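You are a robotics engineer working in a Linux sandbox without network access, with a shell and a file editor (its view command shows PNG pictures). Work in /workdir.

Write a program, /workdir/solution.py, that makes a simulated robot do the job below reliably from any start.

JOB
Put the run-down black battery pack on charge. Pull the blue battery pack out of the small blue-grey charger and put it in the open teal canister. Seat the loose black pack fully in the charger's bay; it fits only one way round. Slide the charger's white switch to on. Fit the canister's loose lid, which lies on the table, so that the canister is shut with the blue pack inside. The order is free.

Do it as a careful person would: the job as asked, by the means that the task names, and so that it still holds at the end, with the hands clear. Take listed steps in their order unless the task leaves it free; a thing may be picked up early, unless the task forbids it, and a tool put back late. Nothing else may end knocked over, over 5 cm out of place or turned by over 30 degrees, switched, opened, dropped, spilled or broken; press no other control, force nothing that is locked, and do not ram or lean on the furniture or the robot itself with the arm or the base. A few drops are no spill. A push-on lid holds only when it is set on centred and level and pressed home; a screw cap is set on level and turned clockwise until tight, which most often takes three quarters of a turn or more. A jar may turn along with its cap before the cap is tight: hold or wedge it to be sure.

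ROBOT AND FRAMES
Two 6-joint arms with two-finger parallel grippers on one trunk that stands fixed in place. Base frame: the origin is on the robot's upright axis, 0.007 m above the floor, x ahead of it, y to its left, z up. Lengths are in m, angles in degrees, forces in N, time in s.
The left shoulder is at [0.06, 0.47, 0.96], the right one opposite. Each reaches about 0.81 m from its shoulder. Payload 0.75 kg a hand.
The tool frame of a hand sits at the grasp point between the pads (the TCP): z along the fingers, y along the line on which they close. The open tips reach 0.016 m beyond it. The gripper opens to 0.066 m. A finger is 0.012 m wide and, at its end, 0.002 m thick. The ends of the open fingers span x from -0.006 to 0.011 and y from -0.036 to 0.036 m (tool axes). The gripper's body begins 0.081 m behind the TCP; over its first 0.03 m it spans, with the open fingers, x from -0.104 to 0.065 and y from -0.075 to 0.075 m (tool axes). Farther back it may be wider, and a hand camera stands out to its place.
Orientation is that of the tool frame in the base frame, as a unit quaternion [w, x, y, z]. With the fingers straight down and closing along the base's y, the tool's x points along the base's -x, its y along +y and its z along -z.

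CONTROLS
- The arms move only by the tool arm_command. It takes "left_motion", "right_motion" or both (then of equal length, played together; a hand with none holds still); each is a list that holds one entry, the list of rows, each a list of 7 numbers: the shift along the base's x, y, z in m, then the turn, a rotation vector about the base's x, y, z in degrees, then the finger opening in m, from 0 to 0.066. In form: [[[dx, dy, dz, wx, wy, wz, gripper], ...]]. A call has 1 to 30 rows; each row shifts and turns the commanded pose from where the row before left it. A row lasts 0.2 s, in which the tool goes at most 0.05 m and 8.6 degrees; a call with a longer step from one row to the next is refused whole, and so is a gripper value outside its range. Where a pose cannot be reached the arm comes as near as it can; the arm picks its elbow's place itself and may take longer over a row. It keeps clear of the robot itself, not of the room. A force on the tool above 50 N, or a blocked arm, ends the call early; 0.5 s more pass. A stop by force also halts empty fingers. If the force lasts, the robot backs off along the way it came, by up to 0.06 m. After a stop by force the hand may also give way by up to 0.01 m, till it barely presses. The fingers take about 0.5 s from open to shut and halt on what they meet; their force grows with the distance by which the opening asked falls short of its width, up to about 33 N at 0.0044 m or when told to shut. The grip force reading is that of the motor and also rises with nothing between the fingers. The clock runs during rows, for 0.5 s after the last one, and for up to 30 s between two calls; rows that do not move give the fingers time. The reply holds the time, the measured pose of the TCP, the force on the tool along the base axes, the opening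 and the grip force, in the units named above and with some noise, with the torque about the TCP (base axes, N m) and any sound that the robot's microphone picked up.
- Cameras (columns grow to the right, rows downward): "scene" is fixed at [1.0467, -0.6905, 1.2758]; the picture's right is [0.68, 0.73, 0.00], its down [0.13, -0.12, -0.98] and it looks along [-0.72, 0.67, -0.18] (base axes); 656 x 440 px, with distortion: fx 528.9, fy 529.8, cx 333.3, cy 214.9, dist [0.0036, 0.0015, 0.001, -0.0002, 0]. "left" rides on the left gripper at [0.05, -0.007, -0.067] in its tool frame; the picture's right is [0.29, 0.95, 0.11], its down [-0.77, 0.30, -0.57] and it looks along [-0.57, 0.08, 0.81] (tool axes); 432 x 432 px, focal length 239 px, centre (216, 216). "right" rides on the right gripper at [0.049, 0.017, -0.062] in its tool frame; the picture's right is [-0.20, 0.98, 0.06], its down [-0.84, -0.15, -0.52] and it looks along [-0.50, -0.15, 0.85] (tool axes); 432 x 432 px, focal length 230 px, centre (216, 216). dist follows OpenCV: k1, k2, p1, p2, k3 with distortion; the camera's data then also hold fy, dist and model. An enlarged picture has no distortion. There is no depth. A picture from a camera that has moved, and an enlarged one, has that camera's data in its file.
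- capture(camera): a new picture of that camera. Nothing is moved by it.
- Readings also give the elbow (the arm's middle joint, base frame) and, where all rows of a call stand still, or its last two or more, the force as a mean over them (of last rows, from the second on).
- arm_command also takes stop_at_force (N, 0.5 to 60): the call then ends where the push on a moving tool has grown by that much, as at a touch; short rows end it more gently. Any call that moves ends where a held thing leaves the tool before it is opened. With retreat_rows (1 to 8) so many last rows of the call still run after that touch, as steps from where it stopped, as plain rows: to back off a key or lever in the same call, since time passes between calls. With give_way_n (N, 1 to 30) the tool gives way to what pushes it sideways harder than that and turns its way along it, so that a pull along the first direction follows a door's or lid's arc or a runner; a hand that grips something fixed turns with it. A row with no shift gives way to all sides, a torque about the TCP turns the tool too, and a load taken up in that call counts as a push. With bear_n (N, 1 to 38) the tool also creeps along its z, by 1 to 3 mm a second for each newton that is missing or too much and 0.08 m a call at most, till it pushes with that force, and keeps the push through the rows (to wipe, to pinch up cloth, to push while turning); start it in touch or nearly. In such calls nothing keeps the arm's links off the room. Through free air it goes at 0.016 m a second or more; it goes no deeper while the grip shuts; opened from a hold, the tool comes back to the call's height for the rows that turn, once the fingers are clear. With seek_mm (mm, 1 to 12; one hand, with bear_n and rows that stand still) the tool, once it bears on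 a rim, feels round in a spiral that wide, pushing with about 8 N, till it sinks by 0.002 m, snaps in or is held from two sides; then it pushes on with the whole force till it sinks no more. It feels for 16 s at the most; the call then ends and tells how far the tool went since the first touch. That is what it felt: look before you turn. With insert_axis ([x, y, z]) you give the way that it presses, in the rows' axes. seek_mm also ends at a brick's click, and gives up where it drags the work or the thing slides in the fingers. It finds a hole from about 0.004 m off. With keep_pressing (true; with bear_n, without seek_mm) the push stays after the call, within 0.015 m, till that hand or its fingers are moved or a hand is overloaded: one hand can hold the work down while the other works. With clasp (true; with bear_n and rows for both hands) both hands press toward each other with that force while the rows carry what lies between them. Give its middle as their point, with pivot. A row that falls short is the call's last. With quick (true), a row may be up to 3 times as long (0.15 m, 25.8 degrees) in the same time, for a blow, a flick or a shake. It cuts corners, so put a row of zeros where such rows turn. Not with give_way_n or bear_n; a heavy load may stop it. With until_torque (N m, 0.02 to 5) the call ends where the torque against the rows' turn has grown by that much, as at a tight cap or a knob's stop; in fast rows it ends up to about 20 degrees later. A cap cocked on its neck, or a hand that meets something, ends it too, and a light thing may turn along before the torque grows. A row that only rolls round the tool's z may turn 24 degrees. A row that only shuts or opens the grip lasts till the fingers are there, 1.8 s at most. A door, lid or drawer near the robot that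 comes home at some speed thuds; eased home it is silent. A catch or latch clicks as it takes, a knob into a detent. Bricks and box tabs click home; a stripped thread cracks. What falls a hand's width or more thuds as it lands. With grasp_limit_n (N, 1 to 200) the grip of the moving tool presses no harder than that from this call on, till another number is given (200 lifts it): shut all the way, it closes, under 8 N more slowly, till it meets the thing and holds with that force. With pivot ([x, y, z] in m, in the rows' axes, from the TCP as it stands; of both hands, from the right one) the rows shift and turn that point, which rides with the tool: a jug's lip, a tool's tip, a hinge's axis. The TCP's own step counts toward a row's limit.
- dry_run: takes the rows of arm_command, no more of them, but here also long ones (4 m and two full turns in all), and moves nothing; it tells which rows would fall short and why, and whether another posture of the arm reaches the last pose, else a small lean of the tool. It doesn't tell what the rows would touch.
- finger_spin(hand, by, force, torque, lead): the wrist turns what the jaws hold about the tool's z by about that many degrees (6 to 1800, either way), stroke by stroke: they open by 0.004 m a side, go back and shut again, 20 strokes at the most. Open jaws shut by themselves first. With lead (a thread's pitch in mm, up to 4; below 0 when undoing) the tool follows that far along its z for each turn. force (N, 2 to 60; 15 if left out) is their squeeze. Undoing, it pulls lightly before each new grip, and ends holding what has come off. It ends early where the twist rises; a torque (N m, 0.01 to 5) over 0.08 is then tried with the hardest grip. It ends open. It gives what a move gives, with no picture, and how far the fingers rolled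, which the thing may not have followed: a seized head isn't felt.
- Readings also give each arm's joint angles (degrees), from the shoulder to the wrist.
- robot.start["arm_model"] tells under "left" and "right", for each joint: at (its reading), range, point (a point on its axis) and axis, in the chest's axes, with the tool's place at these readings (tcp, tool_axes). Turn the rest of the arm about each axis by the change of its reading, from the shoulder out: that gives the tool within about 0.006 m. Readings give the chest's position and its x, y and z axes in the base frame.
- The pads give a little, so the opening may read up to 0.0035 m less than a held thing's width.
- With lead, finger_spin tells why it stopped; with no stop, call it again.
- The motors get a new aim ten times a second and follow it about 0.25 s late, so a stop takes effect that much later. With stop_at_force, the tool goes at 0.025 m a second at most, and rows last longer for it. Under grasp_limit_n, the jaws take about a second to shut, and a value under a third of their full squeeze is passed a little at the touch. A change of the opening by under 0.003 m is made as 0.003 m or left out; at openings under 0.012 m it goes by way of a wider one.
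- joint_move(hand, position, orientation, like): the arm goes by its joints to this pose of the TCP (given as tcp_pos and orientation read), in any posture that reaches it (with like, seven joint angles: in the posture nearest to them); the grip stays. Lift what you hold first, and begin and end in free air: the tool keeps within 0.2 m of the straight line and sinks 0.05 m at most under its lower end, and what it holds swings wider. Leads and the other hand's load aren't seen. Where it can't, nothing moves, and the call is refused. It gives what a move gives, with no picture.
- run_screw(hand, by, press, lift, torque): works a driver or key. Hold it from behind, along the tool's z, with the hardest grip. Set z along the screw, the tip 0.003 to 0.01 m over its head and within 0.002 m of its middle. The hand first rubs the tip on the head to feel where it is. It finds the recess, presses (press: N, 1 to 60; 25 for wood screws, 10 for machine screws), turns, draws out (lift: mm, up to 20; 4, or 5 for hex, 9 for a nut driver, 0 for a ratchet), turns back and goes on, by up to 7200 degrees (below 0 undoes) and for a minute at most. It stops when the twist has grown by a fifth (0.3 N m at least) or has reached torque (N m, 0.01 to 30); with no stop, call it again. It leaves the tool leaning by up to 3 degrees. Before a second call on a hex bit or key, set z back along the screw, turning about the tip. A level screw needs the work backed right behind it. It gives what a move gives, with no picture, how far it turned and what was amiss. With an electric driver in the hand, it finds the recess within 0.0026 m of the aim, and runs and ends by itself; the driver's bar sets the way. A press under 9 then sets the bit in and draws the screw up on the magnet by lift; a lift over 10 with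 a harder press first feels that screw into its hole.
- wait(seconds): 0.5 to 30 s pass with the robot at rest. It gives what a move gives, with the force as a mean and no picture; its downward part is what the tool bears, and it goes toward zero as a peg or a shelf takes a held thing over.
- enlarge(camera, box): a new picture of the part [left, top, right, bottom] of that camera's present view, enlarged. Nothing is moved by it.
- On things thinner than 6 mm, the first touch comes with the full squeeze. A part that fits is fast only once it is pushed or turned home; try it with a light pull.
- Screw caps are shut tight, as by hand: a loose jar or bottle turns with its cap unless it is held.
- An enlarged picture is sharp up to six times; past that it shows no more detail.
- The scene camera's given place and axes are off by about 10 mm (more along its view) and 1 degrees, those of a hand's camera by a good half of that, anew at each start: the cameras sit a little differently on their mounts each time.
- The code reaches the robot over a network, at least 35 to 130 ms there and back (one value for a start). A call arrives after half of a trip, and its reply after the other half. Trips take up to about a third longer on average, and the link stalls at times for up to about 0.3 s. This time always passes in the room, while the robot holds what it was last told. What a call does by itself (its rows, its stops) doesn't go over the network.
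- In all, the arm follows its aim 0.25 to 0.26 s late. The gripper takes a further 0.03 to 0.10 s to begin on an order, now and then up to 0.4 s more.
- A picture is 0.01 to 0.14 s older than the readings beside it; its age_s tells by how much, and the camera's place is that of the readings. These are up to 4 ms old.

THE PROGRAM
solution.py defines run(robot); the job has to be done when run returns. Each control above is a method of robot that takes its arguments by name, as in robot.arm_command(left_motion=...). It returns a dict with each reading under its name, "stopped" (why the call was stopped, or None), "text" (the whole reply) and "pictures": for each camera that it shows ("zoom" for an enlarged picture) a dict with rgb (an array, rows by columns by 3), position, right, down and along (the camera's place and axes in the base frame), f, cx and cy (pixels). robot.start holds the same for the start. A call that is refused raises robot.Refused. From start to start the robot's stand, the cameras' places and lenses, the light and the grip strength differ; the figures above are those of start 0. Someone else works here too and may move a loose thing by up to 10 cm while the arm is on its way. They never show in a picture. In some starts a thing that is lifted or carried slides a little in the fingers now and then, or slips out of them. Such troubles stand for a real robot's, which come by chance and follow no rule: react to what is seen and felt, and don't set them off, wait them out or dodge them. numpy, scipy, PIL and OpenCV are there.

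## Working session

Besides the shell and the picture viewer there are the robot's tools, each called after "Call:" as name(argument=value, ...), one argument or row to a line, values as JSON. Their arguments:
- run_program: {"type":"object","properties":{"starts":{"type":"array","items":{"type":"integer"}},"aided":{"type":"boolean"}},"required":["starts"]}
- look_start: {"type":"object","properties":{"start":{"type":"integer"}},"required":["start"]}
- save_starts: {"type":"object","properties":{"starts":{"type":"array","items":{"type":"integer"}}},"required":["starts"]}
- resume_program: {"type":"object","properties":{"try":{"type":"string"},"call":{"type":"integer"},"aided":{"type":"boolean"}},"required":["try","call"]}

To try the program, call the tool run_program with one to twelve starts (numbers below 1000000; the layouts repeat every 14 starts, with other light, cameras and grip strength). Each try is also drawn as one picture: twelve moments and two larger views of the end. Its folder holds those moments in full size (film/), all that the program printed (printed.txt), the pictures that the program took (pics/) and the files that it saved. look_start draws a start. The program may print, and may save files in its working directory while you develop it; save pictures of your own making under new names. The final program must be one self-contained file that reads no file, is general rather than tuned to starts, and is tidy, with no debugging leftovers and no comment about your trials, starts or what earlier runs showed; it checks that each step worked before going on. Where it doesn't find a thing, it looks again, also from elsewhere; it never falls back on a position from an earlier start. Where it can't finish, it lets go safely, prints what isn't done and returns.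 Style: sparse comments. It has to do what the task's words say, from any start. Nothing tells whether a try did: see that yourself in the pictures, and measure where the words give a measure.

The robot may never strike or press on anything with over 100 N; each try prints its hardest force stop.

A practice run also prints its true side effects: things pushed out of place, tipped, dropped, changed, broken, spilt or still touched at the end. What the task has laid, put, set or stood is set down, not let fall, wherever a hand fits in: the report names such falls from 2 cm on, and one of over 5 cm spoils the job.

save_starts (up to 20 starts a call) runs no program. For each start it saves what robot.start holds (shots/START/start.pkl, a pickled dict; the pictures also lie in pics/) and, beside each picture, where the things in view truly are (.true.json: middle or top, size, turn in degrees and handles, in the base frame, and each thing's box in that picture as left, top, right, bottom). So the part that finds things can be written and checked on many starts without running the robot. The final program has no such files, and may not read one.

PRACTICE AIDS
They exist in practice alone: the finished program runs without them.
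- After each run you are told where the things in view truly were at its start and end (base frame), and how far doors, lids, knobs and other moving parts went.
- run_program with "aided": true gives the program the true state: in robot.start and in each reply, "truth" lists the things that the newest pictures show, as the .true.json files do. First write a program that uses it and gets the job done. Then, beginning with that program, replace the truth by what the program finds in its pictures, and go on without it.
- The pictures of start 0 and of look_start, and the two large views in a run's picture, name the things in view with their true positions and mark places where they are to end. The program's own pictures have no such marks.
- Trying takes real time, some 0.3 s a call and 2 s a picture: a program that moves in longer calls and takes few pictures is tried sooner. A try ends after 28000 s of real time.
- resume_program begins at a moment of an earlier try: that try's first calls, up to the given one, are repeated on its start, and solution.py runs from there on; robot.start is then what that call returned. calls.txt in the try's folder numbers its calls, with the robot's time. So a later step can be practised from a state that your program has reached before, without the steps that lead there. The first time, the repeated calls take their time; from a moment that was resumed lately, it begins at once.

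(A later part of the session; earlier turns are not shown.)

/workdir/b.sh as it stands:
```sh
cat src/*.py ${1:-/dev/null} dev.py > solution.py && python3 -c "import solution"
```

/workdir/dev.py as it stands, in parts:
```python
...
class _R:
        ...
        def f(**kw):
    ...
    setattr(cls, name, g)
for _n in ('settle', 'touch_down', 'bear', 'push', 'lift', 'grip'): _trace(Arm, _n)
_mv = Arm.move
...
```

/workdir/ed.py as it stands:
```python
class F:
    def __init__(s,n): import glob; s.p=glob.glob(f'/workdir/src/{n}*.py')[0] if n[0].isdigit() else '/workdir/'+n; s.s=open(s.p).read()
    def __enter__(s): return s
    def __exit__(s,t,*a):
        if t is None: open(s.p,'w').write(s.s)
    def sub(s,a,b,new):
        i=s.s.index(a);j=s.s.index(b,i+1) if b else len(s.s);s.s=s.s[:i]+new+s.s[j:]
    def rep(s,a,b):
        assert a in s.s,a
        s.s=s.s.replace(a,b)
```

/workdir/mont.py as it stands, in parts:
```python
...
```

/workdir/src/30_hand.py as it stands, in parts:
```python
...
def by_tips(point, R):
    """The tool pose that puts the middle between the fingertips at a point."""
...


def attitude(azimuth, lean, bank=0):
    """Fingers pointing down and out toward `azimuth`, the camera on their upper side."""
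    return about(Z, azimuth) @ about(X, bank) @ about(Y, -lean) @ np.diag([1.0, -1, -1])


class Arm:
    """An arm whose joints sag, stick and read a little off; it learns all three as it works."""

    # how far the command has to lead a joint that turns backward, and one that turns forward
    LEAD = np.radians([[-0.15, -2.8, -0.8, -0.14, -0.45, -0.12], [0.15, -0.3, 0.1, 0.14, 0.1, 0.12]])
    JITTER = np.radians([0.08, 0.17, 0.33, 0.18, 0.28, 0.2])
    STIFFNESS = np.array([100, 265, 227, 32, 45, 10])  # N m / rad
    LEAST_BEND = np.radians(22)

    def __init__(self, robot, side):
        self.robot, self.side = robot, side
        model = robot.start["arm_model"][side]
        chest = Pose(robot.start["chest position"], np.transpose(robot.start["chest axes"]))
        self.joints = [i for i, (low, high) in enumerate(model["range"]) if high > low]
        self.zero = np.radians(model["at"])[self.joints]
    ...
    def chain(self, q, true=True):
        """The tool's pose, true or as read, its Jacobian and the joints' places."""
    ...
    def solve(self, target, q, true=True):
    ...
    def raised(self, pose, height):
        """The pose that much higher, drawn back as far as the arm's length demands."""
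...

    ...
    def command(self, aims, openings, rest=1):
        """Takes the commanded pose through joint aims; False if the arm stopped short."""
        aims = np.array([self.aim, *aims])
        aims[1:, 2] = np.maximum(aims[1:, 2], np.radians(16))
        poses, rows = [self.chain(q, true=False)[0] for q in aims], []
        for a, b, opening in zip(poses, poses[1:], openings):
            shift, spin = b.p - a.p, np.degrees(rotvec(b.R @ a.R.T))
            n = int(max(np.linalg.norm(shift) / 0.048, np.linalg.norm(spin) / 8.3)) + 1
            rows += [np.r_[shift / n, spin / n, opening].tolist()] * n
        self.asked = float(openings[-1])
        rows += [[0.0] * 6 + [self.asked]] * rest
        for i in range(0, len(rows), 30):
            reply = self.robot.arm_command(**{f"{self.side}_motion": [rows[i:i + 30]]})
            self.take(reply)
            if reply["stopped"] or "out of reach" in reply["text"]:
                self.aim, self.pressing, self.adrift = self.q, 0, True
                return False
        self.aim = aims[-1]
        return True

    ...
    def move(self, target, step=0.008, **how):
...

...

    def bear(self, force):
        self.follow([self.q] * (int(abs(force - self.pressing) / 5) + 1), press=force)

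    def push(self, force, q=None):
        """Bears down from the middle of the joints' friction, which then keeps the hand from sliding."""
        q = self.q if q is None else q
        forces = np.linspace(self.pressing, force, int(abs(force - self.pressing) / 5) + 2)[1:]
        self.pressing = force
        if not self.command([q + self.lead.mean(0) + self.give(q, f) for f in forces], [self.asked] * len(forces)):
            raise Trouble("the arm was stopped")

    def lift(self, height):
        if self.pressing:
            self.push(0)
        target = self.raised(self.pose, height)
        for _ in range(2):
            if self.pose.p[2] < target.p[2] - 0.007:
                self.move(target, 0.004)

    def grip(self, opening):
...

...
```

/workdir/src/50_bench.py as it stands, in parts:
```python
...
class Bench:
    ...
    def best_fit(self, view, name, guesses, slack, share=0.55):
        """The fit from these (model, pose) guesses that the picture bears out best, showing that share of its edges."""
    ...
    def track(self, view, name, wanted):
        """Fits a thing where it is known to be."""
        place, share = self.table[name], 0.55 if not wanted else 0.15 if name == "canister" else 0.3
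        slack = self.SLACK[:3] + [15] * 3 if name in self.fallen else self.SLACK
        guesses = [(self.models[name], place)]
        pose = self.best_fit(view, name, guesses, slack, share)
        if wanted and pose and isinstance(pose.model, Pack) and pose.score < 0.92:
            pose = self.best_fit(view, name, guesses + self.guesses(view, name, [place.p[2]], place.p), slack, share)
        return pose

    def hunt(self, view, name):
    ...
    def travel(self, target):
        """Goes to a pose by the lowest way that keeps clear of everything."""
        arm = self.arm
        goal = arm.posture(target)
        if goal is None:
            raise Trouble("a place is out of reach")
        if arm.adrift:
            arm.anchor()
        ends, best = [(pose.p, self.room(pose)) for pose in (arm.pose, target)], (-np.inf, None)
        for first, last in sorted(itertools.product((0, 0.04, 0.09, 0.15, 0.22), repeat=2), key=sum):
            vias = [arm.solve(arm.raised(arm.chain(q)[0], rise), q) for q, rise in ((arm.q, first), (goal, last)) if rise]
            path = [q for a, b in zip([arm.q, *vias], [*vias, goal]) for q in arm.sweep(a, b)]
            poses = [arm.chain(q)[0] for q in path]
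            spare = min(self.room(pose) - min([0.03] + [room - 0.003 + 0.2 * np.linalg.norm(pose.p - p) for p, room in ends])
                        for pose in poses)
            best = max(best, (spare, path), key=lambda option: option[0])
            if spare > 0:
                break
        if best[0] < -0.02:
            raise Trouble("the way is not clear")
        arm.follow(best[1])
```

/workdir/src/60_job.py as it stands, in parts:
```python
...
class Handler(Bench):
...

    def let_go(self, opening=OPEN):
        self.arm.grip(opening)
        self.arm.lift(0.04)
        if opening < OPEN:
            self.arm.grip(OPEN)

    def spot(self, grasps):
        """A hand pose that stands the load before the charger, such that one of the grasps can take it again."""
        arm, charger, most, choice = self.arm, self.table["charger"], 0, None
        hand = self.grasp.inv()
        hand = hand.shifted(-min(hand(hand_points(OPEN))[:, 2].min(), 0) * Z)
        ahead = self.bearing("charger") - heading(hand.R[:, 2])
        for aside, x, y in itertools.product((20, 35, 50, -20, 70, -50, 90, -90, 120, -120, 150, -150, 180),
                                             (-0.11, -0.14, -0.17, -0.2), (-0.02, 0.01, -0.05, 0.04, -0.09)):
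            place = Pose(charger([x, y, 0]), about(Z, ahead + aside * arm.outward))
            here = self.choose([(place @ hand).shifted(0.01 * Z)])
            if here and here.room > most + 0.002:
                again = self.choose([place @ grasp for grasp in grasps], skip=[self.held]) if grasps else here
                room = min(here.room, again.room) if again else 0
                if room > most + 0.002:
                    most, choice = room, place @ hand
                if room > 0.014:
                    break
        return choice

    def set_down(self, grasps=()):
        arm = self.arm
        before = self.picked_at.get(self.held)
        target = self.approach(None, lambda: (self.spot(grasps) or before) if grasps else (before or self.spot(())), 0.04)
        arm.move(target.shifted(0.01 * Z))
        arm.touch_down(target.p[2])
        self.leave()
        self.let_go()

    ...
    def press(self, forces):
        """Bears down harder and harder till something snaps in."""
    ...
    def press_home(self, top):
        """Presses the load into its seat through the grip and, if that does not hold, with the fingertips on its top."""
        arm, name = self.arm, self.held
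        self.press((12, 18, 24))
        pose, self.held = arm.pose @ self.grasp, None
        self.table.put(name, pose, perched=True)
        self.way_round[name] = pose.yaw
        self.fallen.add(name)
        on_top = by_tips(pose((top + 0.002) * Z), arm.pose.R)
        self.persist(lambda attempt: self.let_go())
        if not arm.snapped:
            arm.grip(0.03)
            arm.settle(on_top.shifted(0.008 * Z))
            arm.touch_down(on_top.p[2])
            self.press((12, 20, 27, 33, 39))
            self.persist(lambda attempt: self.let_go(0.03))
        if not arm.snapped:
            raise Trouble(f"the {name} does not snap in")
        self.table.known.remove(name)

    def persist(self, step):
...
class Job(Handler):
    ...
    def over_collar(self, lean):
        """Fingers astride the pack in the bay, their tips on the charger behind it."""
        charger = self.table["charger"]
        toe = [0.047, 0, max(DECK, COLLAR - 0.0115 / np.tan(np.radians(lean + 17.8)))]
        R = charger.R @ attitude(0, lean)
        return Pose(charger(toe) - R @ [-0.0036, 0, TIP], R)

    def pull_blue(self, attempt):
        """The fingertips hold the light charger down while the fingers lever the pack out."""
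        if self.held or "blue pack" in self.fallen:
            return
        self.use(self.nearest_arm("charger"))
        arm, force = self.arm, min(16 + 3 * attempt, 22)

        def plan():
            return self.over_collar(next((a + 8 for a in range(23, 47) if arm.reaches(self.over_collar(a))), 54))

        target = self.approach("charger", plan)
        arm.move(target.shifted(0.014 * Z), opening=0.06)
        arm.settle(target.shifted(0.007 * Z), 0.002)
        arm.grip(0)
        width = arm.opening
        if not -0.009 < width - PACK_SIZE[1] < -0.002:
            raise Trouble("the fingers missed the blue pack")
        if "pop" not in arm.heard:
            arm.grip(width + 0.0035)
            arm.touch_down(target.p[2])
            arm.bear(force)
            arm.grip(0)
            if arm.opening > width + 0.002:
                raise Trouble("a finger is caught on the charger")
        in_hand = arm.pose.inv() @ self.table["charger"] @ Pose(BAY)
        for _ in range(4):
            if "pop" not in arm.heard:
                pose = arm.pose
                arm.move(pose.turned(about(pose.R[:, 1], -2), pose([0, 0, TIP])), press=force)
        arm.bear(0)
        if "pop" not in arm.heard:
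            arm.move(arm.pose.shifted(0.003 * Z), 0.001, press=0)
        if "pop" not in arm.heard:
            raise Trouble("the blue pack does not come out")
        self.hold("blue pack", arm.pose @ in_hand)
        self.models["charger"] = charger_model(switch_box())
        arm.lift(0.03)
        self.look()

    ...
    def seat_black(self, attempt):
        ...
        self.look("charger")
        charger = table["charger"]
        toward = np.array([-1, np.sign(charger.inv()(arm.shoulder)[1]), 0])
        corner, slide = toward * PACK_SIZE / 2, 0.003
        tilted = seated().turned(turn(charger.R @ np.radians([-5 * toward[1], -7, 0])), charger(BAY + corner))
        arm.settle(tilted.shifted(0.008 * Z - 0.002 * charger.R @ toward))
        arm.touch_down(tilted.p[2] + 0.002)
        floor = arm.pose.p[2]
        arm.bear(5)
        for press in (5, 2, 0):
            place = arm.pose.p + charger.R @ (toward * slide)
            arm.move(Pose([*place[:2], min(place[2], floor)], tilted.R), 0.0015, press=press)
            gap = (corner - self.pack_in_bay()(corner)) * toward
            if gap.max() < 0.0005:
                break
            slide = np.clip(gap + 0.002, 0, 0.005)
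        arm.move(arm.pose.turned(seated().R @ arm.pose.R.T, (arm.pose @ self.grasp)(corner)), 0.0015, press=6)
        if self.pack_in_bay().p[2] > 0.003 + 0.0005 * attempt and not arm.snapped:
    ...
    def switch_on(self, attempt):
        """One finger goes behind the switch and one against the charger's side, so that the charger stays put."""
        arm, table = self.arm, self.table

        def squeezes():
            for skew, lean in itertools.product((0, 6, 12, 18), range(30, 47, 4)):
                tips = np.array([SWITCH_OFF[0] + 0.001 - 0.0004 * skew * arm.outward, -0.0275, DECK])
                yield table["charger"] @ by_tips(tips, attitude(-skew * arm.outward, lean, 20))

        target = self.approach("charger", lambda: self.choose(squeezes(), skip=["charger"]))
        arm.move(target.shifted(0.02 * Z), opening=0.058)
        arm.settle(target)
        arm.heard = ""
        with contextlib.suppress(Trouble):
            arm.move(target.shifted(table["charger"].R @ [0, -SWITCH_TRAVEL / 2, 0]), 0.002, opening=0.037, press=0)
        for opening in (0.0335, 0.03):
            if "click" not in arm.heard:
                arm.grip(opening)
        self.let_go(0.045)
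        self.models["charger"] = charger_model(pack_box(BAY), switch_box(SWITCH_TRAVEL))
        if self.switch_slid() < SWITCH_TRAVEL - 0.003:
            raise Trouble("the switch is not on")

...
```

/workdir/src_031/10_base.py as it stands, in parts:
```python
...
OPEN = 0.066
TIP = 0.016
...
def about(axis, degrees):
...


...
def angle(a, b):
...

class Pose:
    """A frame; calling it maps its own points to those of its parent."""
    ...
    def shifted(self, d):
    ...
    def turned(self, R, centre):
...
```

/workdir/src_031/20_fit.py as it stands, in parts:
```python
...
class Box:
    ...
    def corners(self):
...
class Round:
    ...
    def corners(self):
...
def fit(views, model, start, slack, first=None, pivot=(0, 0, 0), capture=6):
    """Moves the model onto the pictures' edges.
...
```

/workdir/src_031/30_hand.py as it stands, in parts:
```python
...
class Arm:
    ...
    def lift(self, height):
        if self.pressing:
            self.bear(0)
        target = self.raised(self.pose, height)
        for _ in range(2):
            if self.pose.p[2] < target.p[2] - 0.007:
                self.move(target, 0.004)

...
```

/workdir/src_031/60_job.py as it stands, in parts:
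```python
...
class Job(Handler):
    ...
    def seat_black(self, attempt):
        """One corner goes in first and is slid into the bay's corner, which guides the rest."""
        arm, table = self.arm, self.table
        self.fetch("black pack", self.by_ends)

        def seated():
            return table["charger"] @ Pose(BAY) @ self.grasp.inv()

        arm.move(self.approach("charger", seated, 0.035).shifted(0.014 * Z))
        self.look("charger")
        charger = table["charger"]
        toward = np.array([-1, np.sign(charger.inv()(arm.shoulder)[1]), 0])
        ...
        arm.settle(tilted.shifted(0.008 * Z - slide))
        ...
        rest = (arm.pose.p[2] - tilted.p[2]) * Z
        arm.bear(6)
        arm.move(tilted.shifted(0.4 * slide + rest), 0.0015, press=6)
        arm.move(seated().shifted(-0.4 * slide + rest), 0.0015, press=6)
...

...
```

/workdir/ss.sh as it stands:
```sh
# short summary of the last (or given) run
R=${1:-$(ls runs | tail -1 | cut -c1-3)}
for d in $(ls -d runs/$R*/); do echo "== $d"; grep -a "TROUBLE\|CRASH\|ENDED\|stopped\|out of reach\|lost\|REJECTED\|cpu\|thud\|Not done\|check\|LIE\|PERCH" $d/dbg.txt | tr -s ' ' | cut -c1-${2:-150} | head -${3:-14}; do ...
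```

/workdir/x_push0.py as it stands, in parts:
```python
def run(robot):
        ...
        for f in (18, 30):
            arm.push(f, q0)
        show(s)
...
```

```bash
cd /workdir && python3 - <<'EOF'
from ed import F
with F('30') as f:
    f.rep("[100, 265, 227, 32, 45, 10]","[100, 265, 310, 105, 115, 10]")
    f.sub("    def bear(self","    def push(self","")
    f.rep("def push(self","def bear(self"); f.rep("self.push(0)","self.bear(0)")
    f.rep("aims[1:, 2] = np.maximum(aims[1:, 2], np.radians(16))","aims[1:] = np.clip(aims[1:], self.limits[:, 0] - np.radians([3, 3, 6, 3, 3, 3]), self.limits[:, 1] + np.radians(3))")
    f.rep('''def attitude(''','''def by_toes(point, R):
    """The same for the fingertips' lower corners."""
    return Pose(point - R @ [-0.0036, 0, TIP], R)


def attitude(''')
with F('50') as f:
    f.rep('''            vias = [arm.solve(arm.raised(arm.chain(q)[0], rise), q) for q, rise in ((arm.q, first), (goal, last)) if rise]
''','''            vias = [arm.solve(arm.raised(arm.chain(q)[0], rise), q).clip(*arm.limits.T)
                    for q, rise in ((arm.q, first), (goal, last)) if rise]
''')
    f.rep('''        guesses = [(self.models[name], place)]
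        pose = self.best_fit(view, name, guesses, slack, share)
''','''        guesses = [(self.models[name], place)]
        if wanted:
            guesses += [(self.models[name], fit(view, self.models[name], place, [0.006, 0.006, 0.001, 0.3, 0.3, 3], capture=capture))
                        for capture in (12, 20)]
        pose = self.best_fit(view, name, guesses, slack, share)
''')
with F('60') as f:
    f.rep("arm.push(","arm.bear(")
    f.sub("    def let_go","    def spot",'''    def let_go(self):
        self.arm.grip(min(self.arm.opening + 0.011, OPEN))
        self.arm.lift(0.04)
        self.arm.grip(OPEN)

''')
    f.rep("self.let_go(0.045)","self.let_go()")
    f.rep('''            self.press((12, 20, 27, 33, 39))
            self.persist(lambda attempt: self.let_go(0.03))
''','''            self.press((14, 24, 32, 40))
            self.persist(lambda attempt: arm.lift(0.04))
            arm.grip(OPEN)
''')
    f.rep("self.press((12, 18, 24))","self.press((14, 22, 28, 34))")
    f.rep("on_top = by_tips(pose((top + 0.002) * Z), arm.pose.R)","on_top = by_toes(pose(top * Z), arm.pose.R)")
    f.rep("            arm.bear(2)\n","            arm.bear(4)\n")
    f.rep('''        R = charger.R @ attitude(0, lean)
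        return Pose(charger(toe) - R @ [-0.0036, 0, TIP], R)
''','''        return charger @ by_toes(np.array(toe), attitude(0, lean))
''')
    f.rep("min(16 + 3 * attempt, 22)","min(24 + 4 * attempt, 32)")
    f.rep('''                arm.move(pose.turned(about(pose.R[:, 1], -2), pose([0, 0, TIP])), press=force)
        arm.bear(0)
        if "pop" not in arm.heard:
            arm.move(arm.pose.shifted(0.003 * Z), 0.001, press=0)
''','''                arm.move(pose.turned(about(pose.R[:, 1], -2.5), pose([0, 0, TIP]) + 0.05 * Z), press=force - 4)
        arm.move(arm.pose.shifted(0.002 * Z), 0.0005, press=0)
''')
    f.rep("        arm.bear(5)\n","        arm.bear(6)\n")
with F('dev.py') as f:
    f.rep("'bear', 'push',","'bear',")
EOF
python3 - <<'EOF'
import sys; sys.path.insert(0,'/workdir')
from tools import *
p=Pose([0,0,0],attitude(0,31));q=p.turned(about(p.R[:,1],-2.5),p([0,0,TIP])+0.05*Z);print(q([0,0,TIP])-p([0,0,TIP]),angle(q.R[:,2],-Z))
EOF
./b.sh && echo ok
```

```text
[-0.0022  0.      0.    ] 28.50000000021106
ok
```

Call:
run_program(
  starts=[20,23,24,25,28,15],
  aided=true,
)

```text
start 20: the program ran to its end; ended at 285 s after 158 calls; force stops 0; side effects: none; picture: runs/035_start20/film.png
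truly, at the start (base frame, m): battery charger middle [0.591, -0.26, 0.916], turned -92.0 degrees; blue battery pack middle [0.611, -0.261, 0.946], turned -92.0 degrees; canister middle [0.458, -0.094, 0.964], turned -92.0 degrees; black battery pack middle [0.39, -0.337, 0.912], turned -87.0 degrees; charger bay top [0.611, -0.261, 0.931], turned -92.0 degrees; charger switch middle [0.562, -0.271, 0.934], slid to 0.0 (shut 0.0, open 0.014); wooden word sign middle [0.641, 0.545, 0.945], turned -54.0 degrees
truly, at the end (base frame, m): battery charger middle [0.577, -0.262, 0.916], turned -92.0 degrees; canister middle [0.457, -0.094, 0.964], turned -93.0 degrees; black battery pack middle [0.597, -0.263, 0.946], turned -92.0 degrees; charger bay top [0.597, -0.262, 0.931], turned -92.0 degrees; charger switch middle [0.549, -0.287, 0.934], slid to 0.014 (shut 0.0, open 0.014); wooden word sign middle [0.641, 0.545, 0.945], turned -54.0 degrees; battery charger cord middle [0.561, -0.475, 0.909]
truly, parts that move: charger switch slides from 0 (shut) to 14 (open) mm: 0 at the start, 0 to 14 on the way, 14 at the end; pig spring turns from -25 (shut) to 25 (open) degrees: -0 at the start, -0 to -0 on the way, -0 at the end; yellow pig body turns from -22 (shut) to 22 (open) degrees: 0 at the start, 0 to 0 on the way, 0 at the end

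start 23: the program ran to its end; ended at 260 s after 144 calls; force stops 0; side effects: none; picture: runs/035_start23/film.png
truly, at the start (base frame, m): battery charger middle [0.585, -0.214, 0.925], turned -95.0 degrees; blue battery pack middle [0.605, -0.215, 0.954], turned -95.0 degrees; canister middle [0.459, -0.043, 0.973], turned -95.0 degrees; black battery pack middle [0.403, -0.258, 0.921], turned -81.0 degrees; charger bay top [0.605, -0.215, 0.94], turned -95.0 degrees; charger switch middle [0.556, -0.223, 0.943], slid to 0.0 (shut 0.0, open 0.014); wooden word sign middle [0.627, 0.598, 0.953], turned -42.0 degrees
truly, at the end (base frame, m): battery charger middle [0.581, -0.214, 0.925], turned -94.0 degrees; canister middle [0.455, -0.043, 0.973], turned -95.0 degrees; black battery pack middle [0.601, -0.215, 0.955], turned -96.0 degrees; charger bay top [0.601, -0.215, 0.94], turned -94.0 degrees; charger switch middle [0.551, -0.237, 0.943], slid to 0.014 (shut 0.0, open 0.014); wooden word sign middle [0.627, 0.598, 0.953], turned -42.0 degrees; battery charger cord middle [0.553, -0.426, 0.918]
truly, parts that move: charger switch slides from 0 (shut) to 14 (open) mm: 0 at the start, 0 to 14 on the way, 14 at the end

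start 24: the program ran to its end; ended at 260 s after 143 calls; force stops 0; side effects: none; picture: runs/035_start24/film.png
truly, at the start (base frame, m): battery charger middle [0.551, -0.164, 0.925], turned -91.0 degrees; blue battery pack middle [0.571, -0.164, 0.955], turned -91.0 degrees; canister middle [0.413, -0.002, 0.974], turned -91.0 degrees; black battery pack middle [0.377, -0.254, 0.921], turned -74.0 degrees; charger bay top [0.571, -0.164, 0.94], turned -91.0 degrees; charger switch middle [0.523, -0.175, 0.943], slid to 0.0 (shut 0.0, open 0.014); battery charger cord middle [0.535, -0.378, 0.918]; battery charger plug middle [0.596, -0.485, 0.946], turned -91.0 degrees; wooden word sign middle [0.612, 0.628, 0.954], turned -38.0 degrees
truly, at the end (base frame, m): battery charger middle [0.535, -0.168, 0.925], turned -91.0 degrees; canister middle [0.414, -0.003, 0.974], turned -91.0 degrees; black battery pack middle [0.556, -0.169, 0.955], turned -90.0 degrees; charger bay top [0.555, -0.169, 0.94], turned -91.0 degrees; charger switch middle [0.507, -0.194, 0.943], slid to 0.014 (shut 0.0, open 0.014); battery charger cord middle [0.526, -0.381, 0.919]; battery charger plug middle [0.596, -0.485, 0.946], turned -91.0 degrees; wooden word sign middle [0.612, 0.628, 0.954], turned -38.0 degrees
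truly, parts that move: charger switch slides from 0 (shut) to 14 (open) mm: 0 at the start, 0 to 14 on the way, 14 at the end; pig spring turns from -25 (shut) to 25 (open) degrees: -0 at the start, -0 to -0 on the way, -0 at the end; yellow pig body turns from -22 (shut) to 22 (open) degrees: 0 at the start, 0 to 0 on the way, 0 at the end

start 25: the program ran to its end; ended at 297 s after 173 calls; force stops 0; side effects: none; picture: runs/035_start25/film.png
truly, at the start (base frame, m): battery charger middle [0.616, -0.27, 0.915], turned -97.0 degrees; blue battery pack middle [0.636, -0.272, 0.945], turned -97.0 degrees; canister middle [0.496, -0.094, 0.964], turned -97.0 degrees; black battery pack middle [0.441, -0.31, 0.911], turned -96.0 degrees; charger bay top [0.636, -0.272, 0.93], turned -97.0 degrees; charger switch middle [0.587, -0.278, 0.933], slid to 0.0 (shut 0.0, open 0.014); wooden word sign middle [0.681, 0.459, 0.944], turned -48.0 degrees
truly, at the end (base frame, m): battery charger middle [0.603, -0.277, 0.915], turned -99.0 degrees; canister middle [0.497, -0.095, 0.964], turned -97.0 degrees; black battery pack middle [0.623, -0.28, 0.945], turned -99.0 degrees; charger bay top [0.623, -0.28, 0.93], turned -99.0 degrees; charger switch middle [0.571, -0.298, 0.933], slid to 0.014 (shut 0.0, open 0.014); battery charger cord middle [0.567, -0.486, 0.908]; wooden word sign middle [0.681, 0.459, 0.944], turned -48.0 degrees
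truly, parts that move: charger switch slides from 0 (shut) to 14 (open) mm: 0 at the start, 0 to 14 on the way, 14 at the end

start 28: the program ran to its end; ended at 269 s after 140 calls; force stops 0; side effects: none; picture: runs/035_start28/film.png
truly, at the start (base frame, m): battery charger middle [0.597, 0.165, 0.912], turned -95.0 degrees; blue battery pack middle [0.617, 0.164, 0.941], turned -95.0 degrees; canister middle [0.471, 0.337, 0.96], turned -95.0 degrees; black battery pack middle [0.389, 0.108, 0.908], turned -112.0 degrees; charger bay top [0.617, 0.164, 0.927], turned -95.0 degrees; charger switch middle [0.568, 0.156, 0.93], slid to 0.0 (shut 0.0, open 0.014)
truly, at the end (base frame, m): battery charger middle [0.588, 0.172, 0.912], turned -95.0 degrees; canister middle [0.473, 0.337, 0.96], turned -96.0 degrees; black battery pack middle [0.608, 0.17, 0.942], turned -96.0 degrees; charger bay top [0.608, 0.17, 0.927], turned -95.0 degrees; charger switch middle [0.557, 0.149, 0.93], slid to 0.014 (shut 0.0, open 0.014); lid middle [0.473, 0.337, 1.036], turned -113.0 degrees
truly, parts that move: charger switch slides from 0 (shut) to 14 (open) mm: 0 at the start, 0 to 14 on the way, 14 at the end

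start 15: the program ran to its end; ended at 245 s after 137 calls; force stops 0; side effects: none; picture: runs/035_start15/film.png
truly, at the start (base frame, m): battery charger middle [0.59, -0.219, 0.911], turned -96.0 degrees; blue battery pack middle [0.61, -0.221, 0.941], turned -96.0 degrees; canister middle [0.468, -0.045, 0.96], turned -96.0 degrees; black battery pack middle [0.423, -0.259, 0.907], turned -95.0 degrees; charger bay top [0.61, -0.221, 0.926], turned -96.0 degrees; charger switch middle [0.56, -0.228, 0.929], slid to 0.0 (shut 0.0, open 0.014); wooden word sign middle [0.642, 0.509, 0.943], turned -109.0 degrees; battery charger cord middle [0.553, -0.43, 0.904]
truly, at the end (base frame, m): battery charger middle [0.586, -0.22, 0.911], turned -97.0 degrees; canister middle [0.47, -0.043, 0.96], turned -95.0 degrees; black battery pack middle [0.605, -0.223, 0.941], turned -97.0 degrees; charger bay top [0.605, -0.223, 0.926], turned -97.0 degrees; charger switch middle [0.555, -0.242, 0.929], slid to 0.014 (shut 0.0, open 0.014); wooden word sign middle [0.642, 0.509, 0.943], turned -109.0 degrees; battery charger cord middle [0.55, -0.431, 0.904]; battery charger plug middle [0.604, -0.543, 0.932], turned -96.0 degrees
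truly, parts that move: charger switch slides from 0 (shut) to 14 (open) mm: 0 at the start, 0 to 14 on the way, 14 at the end; pig spring turns from -25 (shut) to 25 (open) degrees: -0 at the start, -0 to -0 on the way, -0 at the end; yellow pig body turns from -22 (shut) to 22 (open) degrees: 0 at the start, 0 to 0 on the way, 0 at the end
```

```bash
cd /workdir && ./ss.sh "" 150 14
```

```text
== runs/035_start15/
[98|53] check blue_is_inside True
[167|95] !! heard: click | stopped in row 5 (right hand): the held thing left the tool; the commanded pose is now the measured one
[173|99] check switch_slid 0.014
[245|137] cpu 12.9 pics 28
== runs/035_start20/
[108|54] check blue_is_inside True
[189|104] check switch_slid 0.014
[213|113] !! stopped in row 5 (right hand): the held thing left the tool; the commanded pose is now the measured one
[213|113] TROUBLE the arm was stopped
[229|126] !! stopped in row 5 (right hand): the held thing left the tool; the commanded pose is now the measured one
[229|126] TROUBLE the arm was stopped
[285|158] cpu 19.0 pics 34
== runs/035_start23/
[102|55] check blue_is_inside True
[193|112] check switch_slid 0.014
[260|144] cpu 18.2 pics 27
== runs/035_start24/
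[115|60] check blue_is_inside True
[205|116] check switch_slid 0.012
[260|143] cpu 19.5 pics 31
== runs/035_start25/
[109|52] check blue_is_inside True
[158|78] TROUBLE the black pack has caught on the bay's rim
[181|98] TROUBLE the black pack has caught on the bay's rim
[255|150] check switch_slid 0.012
[297|173] cpu 19.2 pics 40
== runs/035_start28/
[114|59] check blue_is_inside True
[194|109] check switch_slid 0.014
[269|140] cpu 15.5 pics 30
```

```bash
cd /workdir && ls && wc -l src/*.py && cat b.sh ss.sh pp.sh
```

```text
an1.py
an2.py
an3.py
an4.py
an5.py
an6.py
b.sh
dev.py
ed.py
kin.py
lg.py
lib0.py
lst.py
main.py
mkx.py
mont.py
obs.pkl
off.py
pics
pp.sh
runs
sh.py
shots
solution.py
src
src_031
src_old
ss.sh
start0
t1.py
t10.py
t11.py
t12.py
t13.py
t14.py
t15.py
t16.py
t17.py
t18.pkl
t18.py
t2.py
t3.py
t4.py
t5.py
t6.py
t7.py
t8.py
t9.py
tools.py
x.py
x_flip.py
x_push0.py
   85 src/10_base.py
  303 src/20_fit.py
  323 src/30_hand.py
  136 src/40_things.py
  258 src/50_bench.py
  459 src/60_job.py
 1564 total
cat src/*.py ${1:-/dev/null} dev.py > solution.py && python3 -c "import solution"
# short summary of the last (or given) run
R=${1:-$(ls runs | tail -1 | cut -c1-3)}
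for d in $(ls -d runs/$R*/); do echo "== $d"; grep -a "TROUBLE\|CRASH\|ENDED\|stopped\|out of reach\|lost\|REJECTED\|cpu\|thud\|Not done\|check\|LIE\|PERCH" $d/dbg.txt | tr -s ' ' | cut -c1-${2:-150} | head -${3:-14}; done
for d in $(ls -d runs/$1*/); do echo "== $d"; grep -v '^\s*\.\?$' $d/dbg.txt | sed 's/np.float64//g' | tr -s ' ' | cut -c1-${2:-200}; done
```

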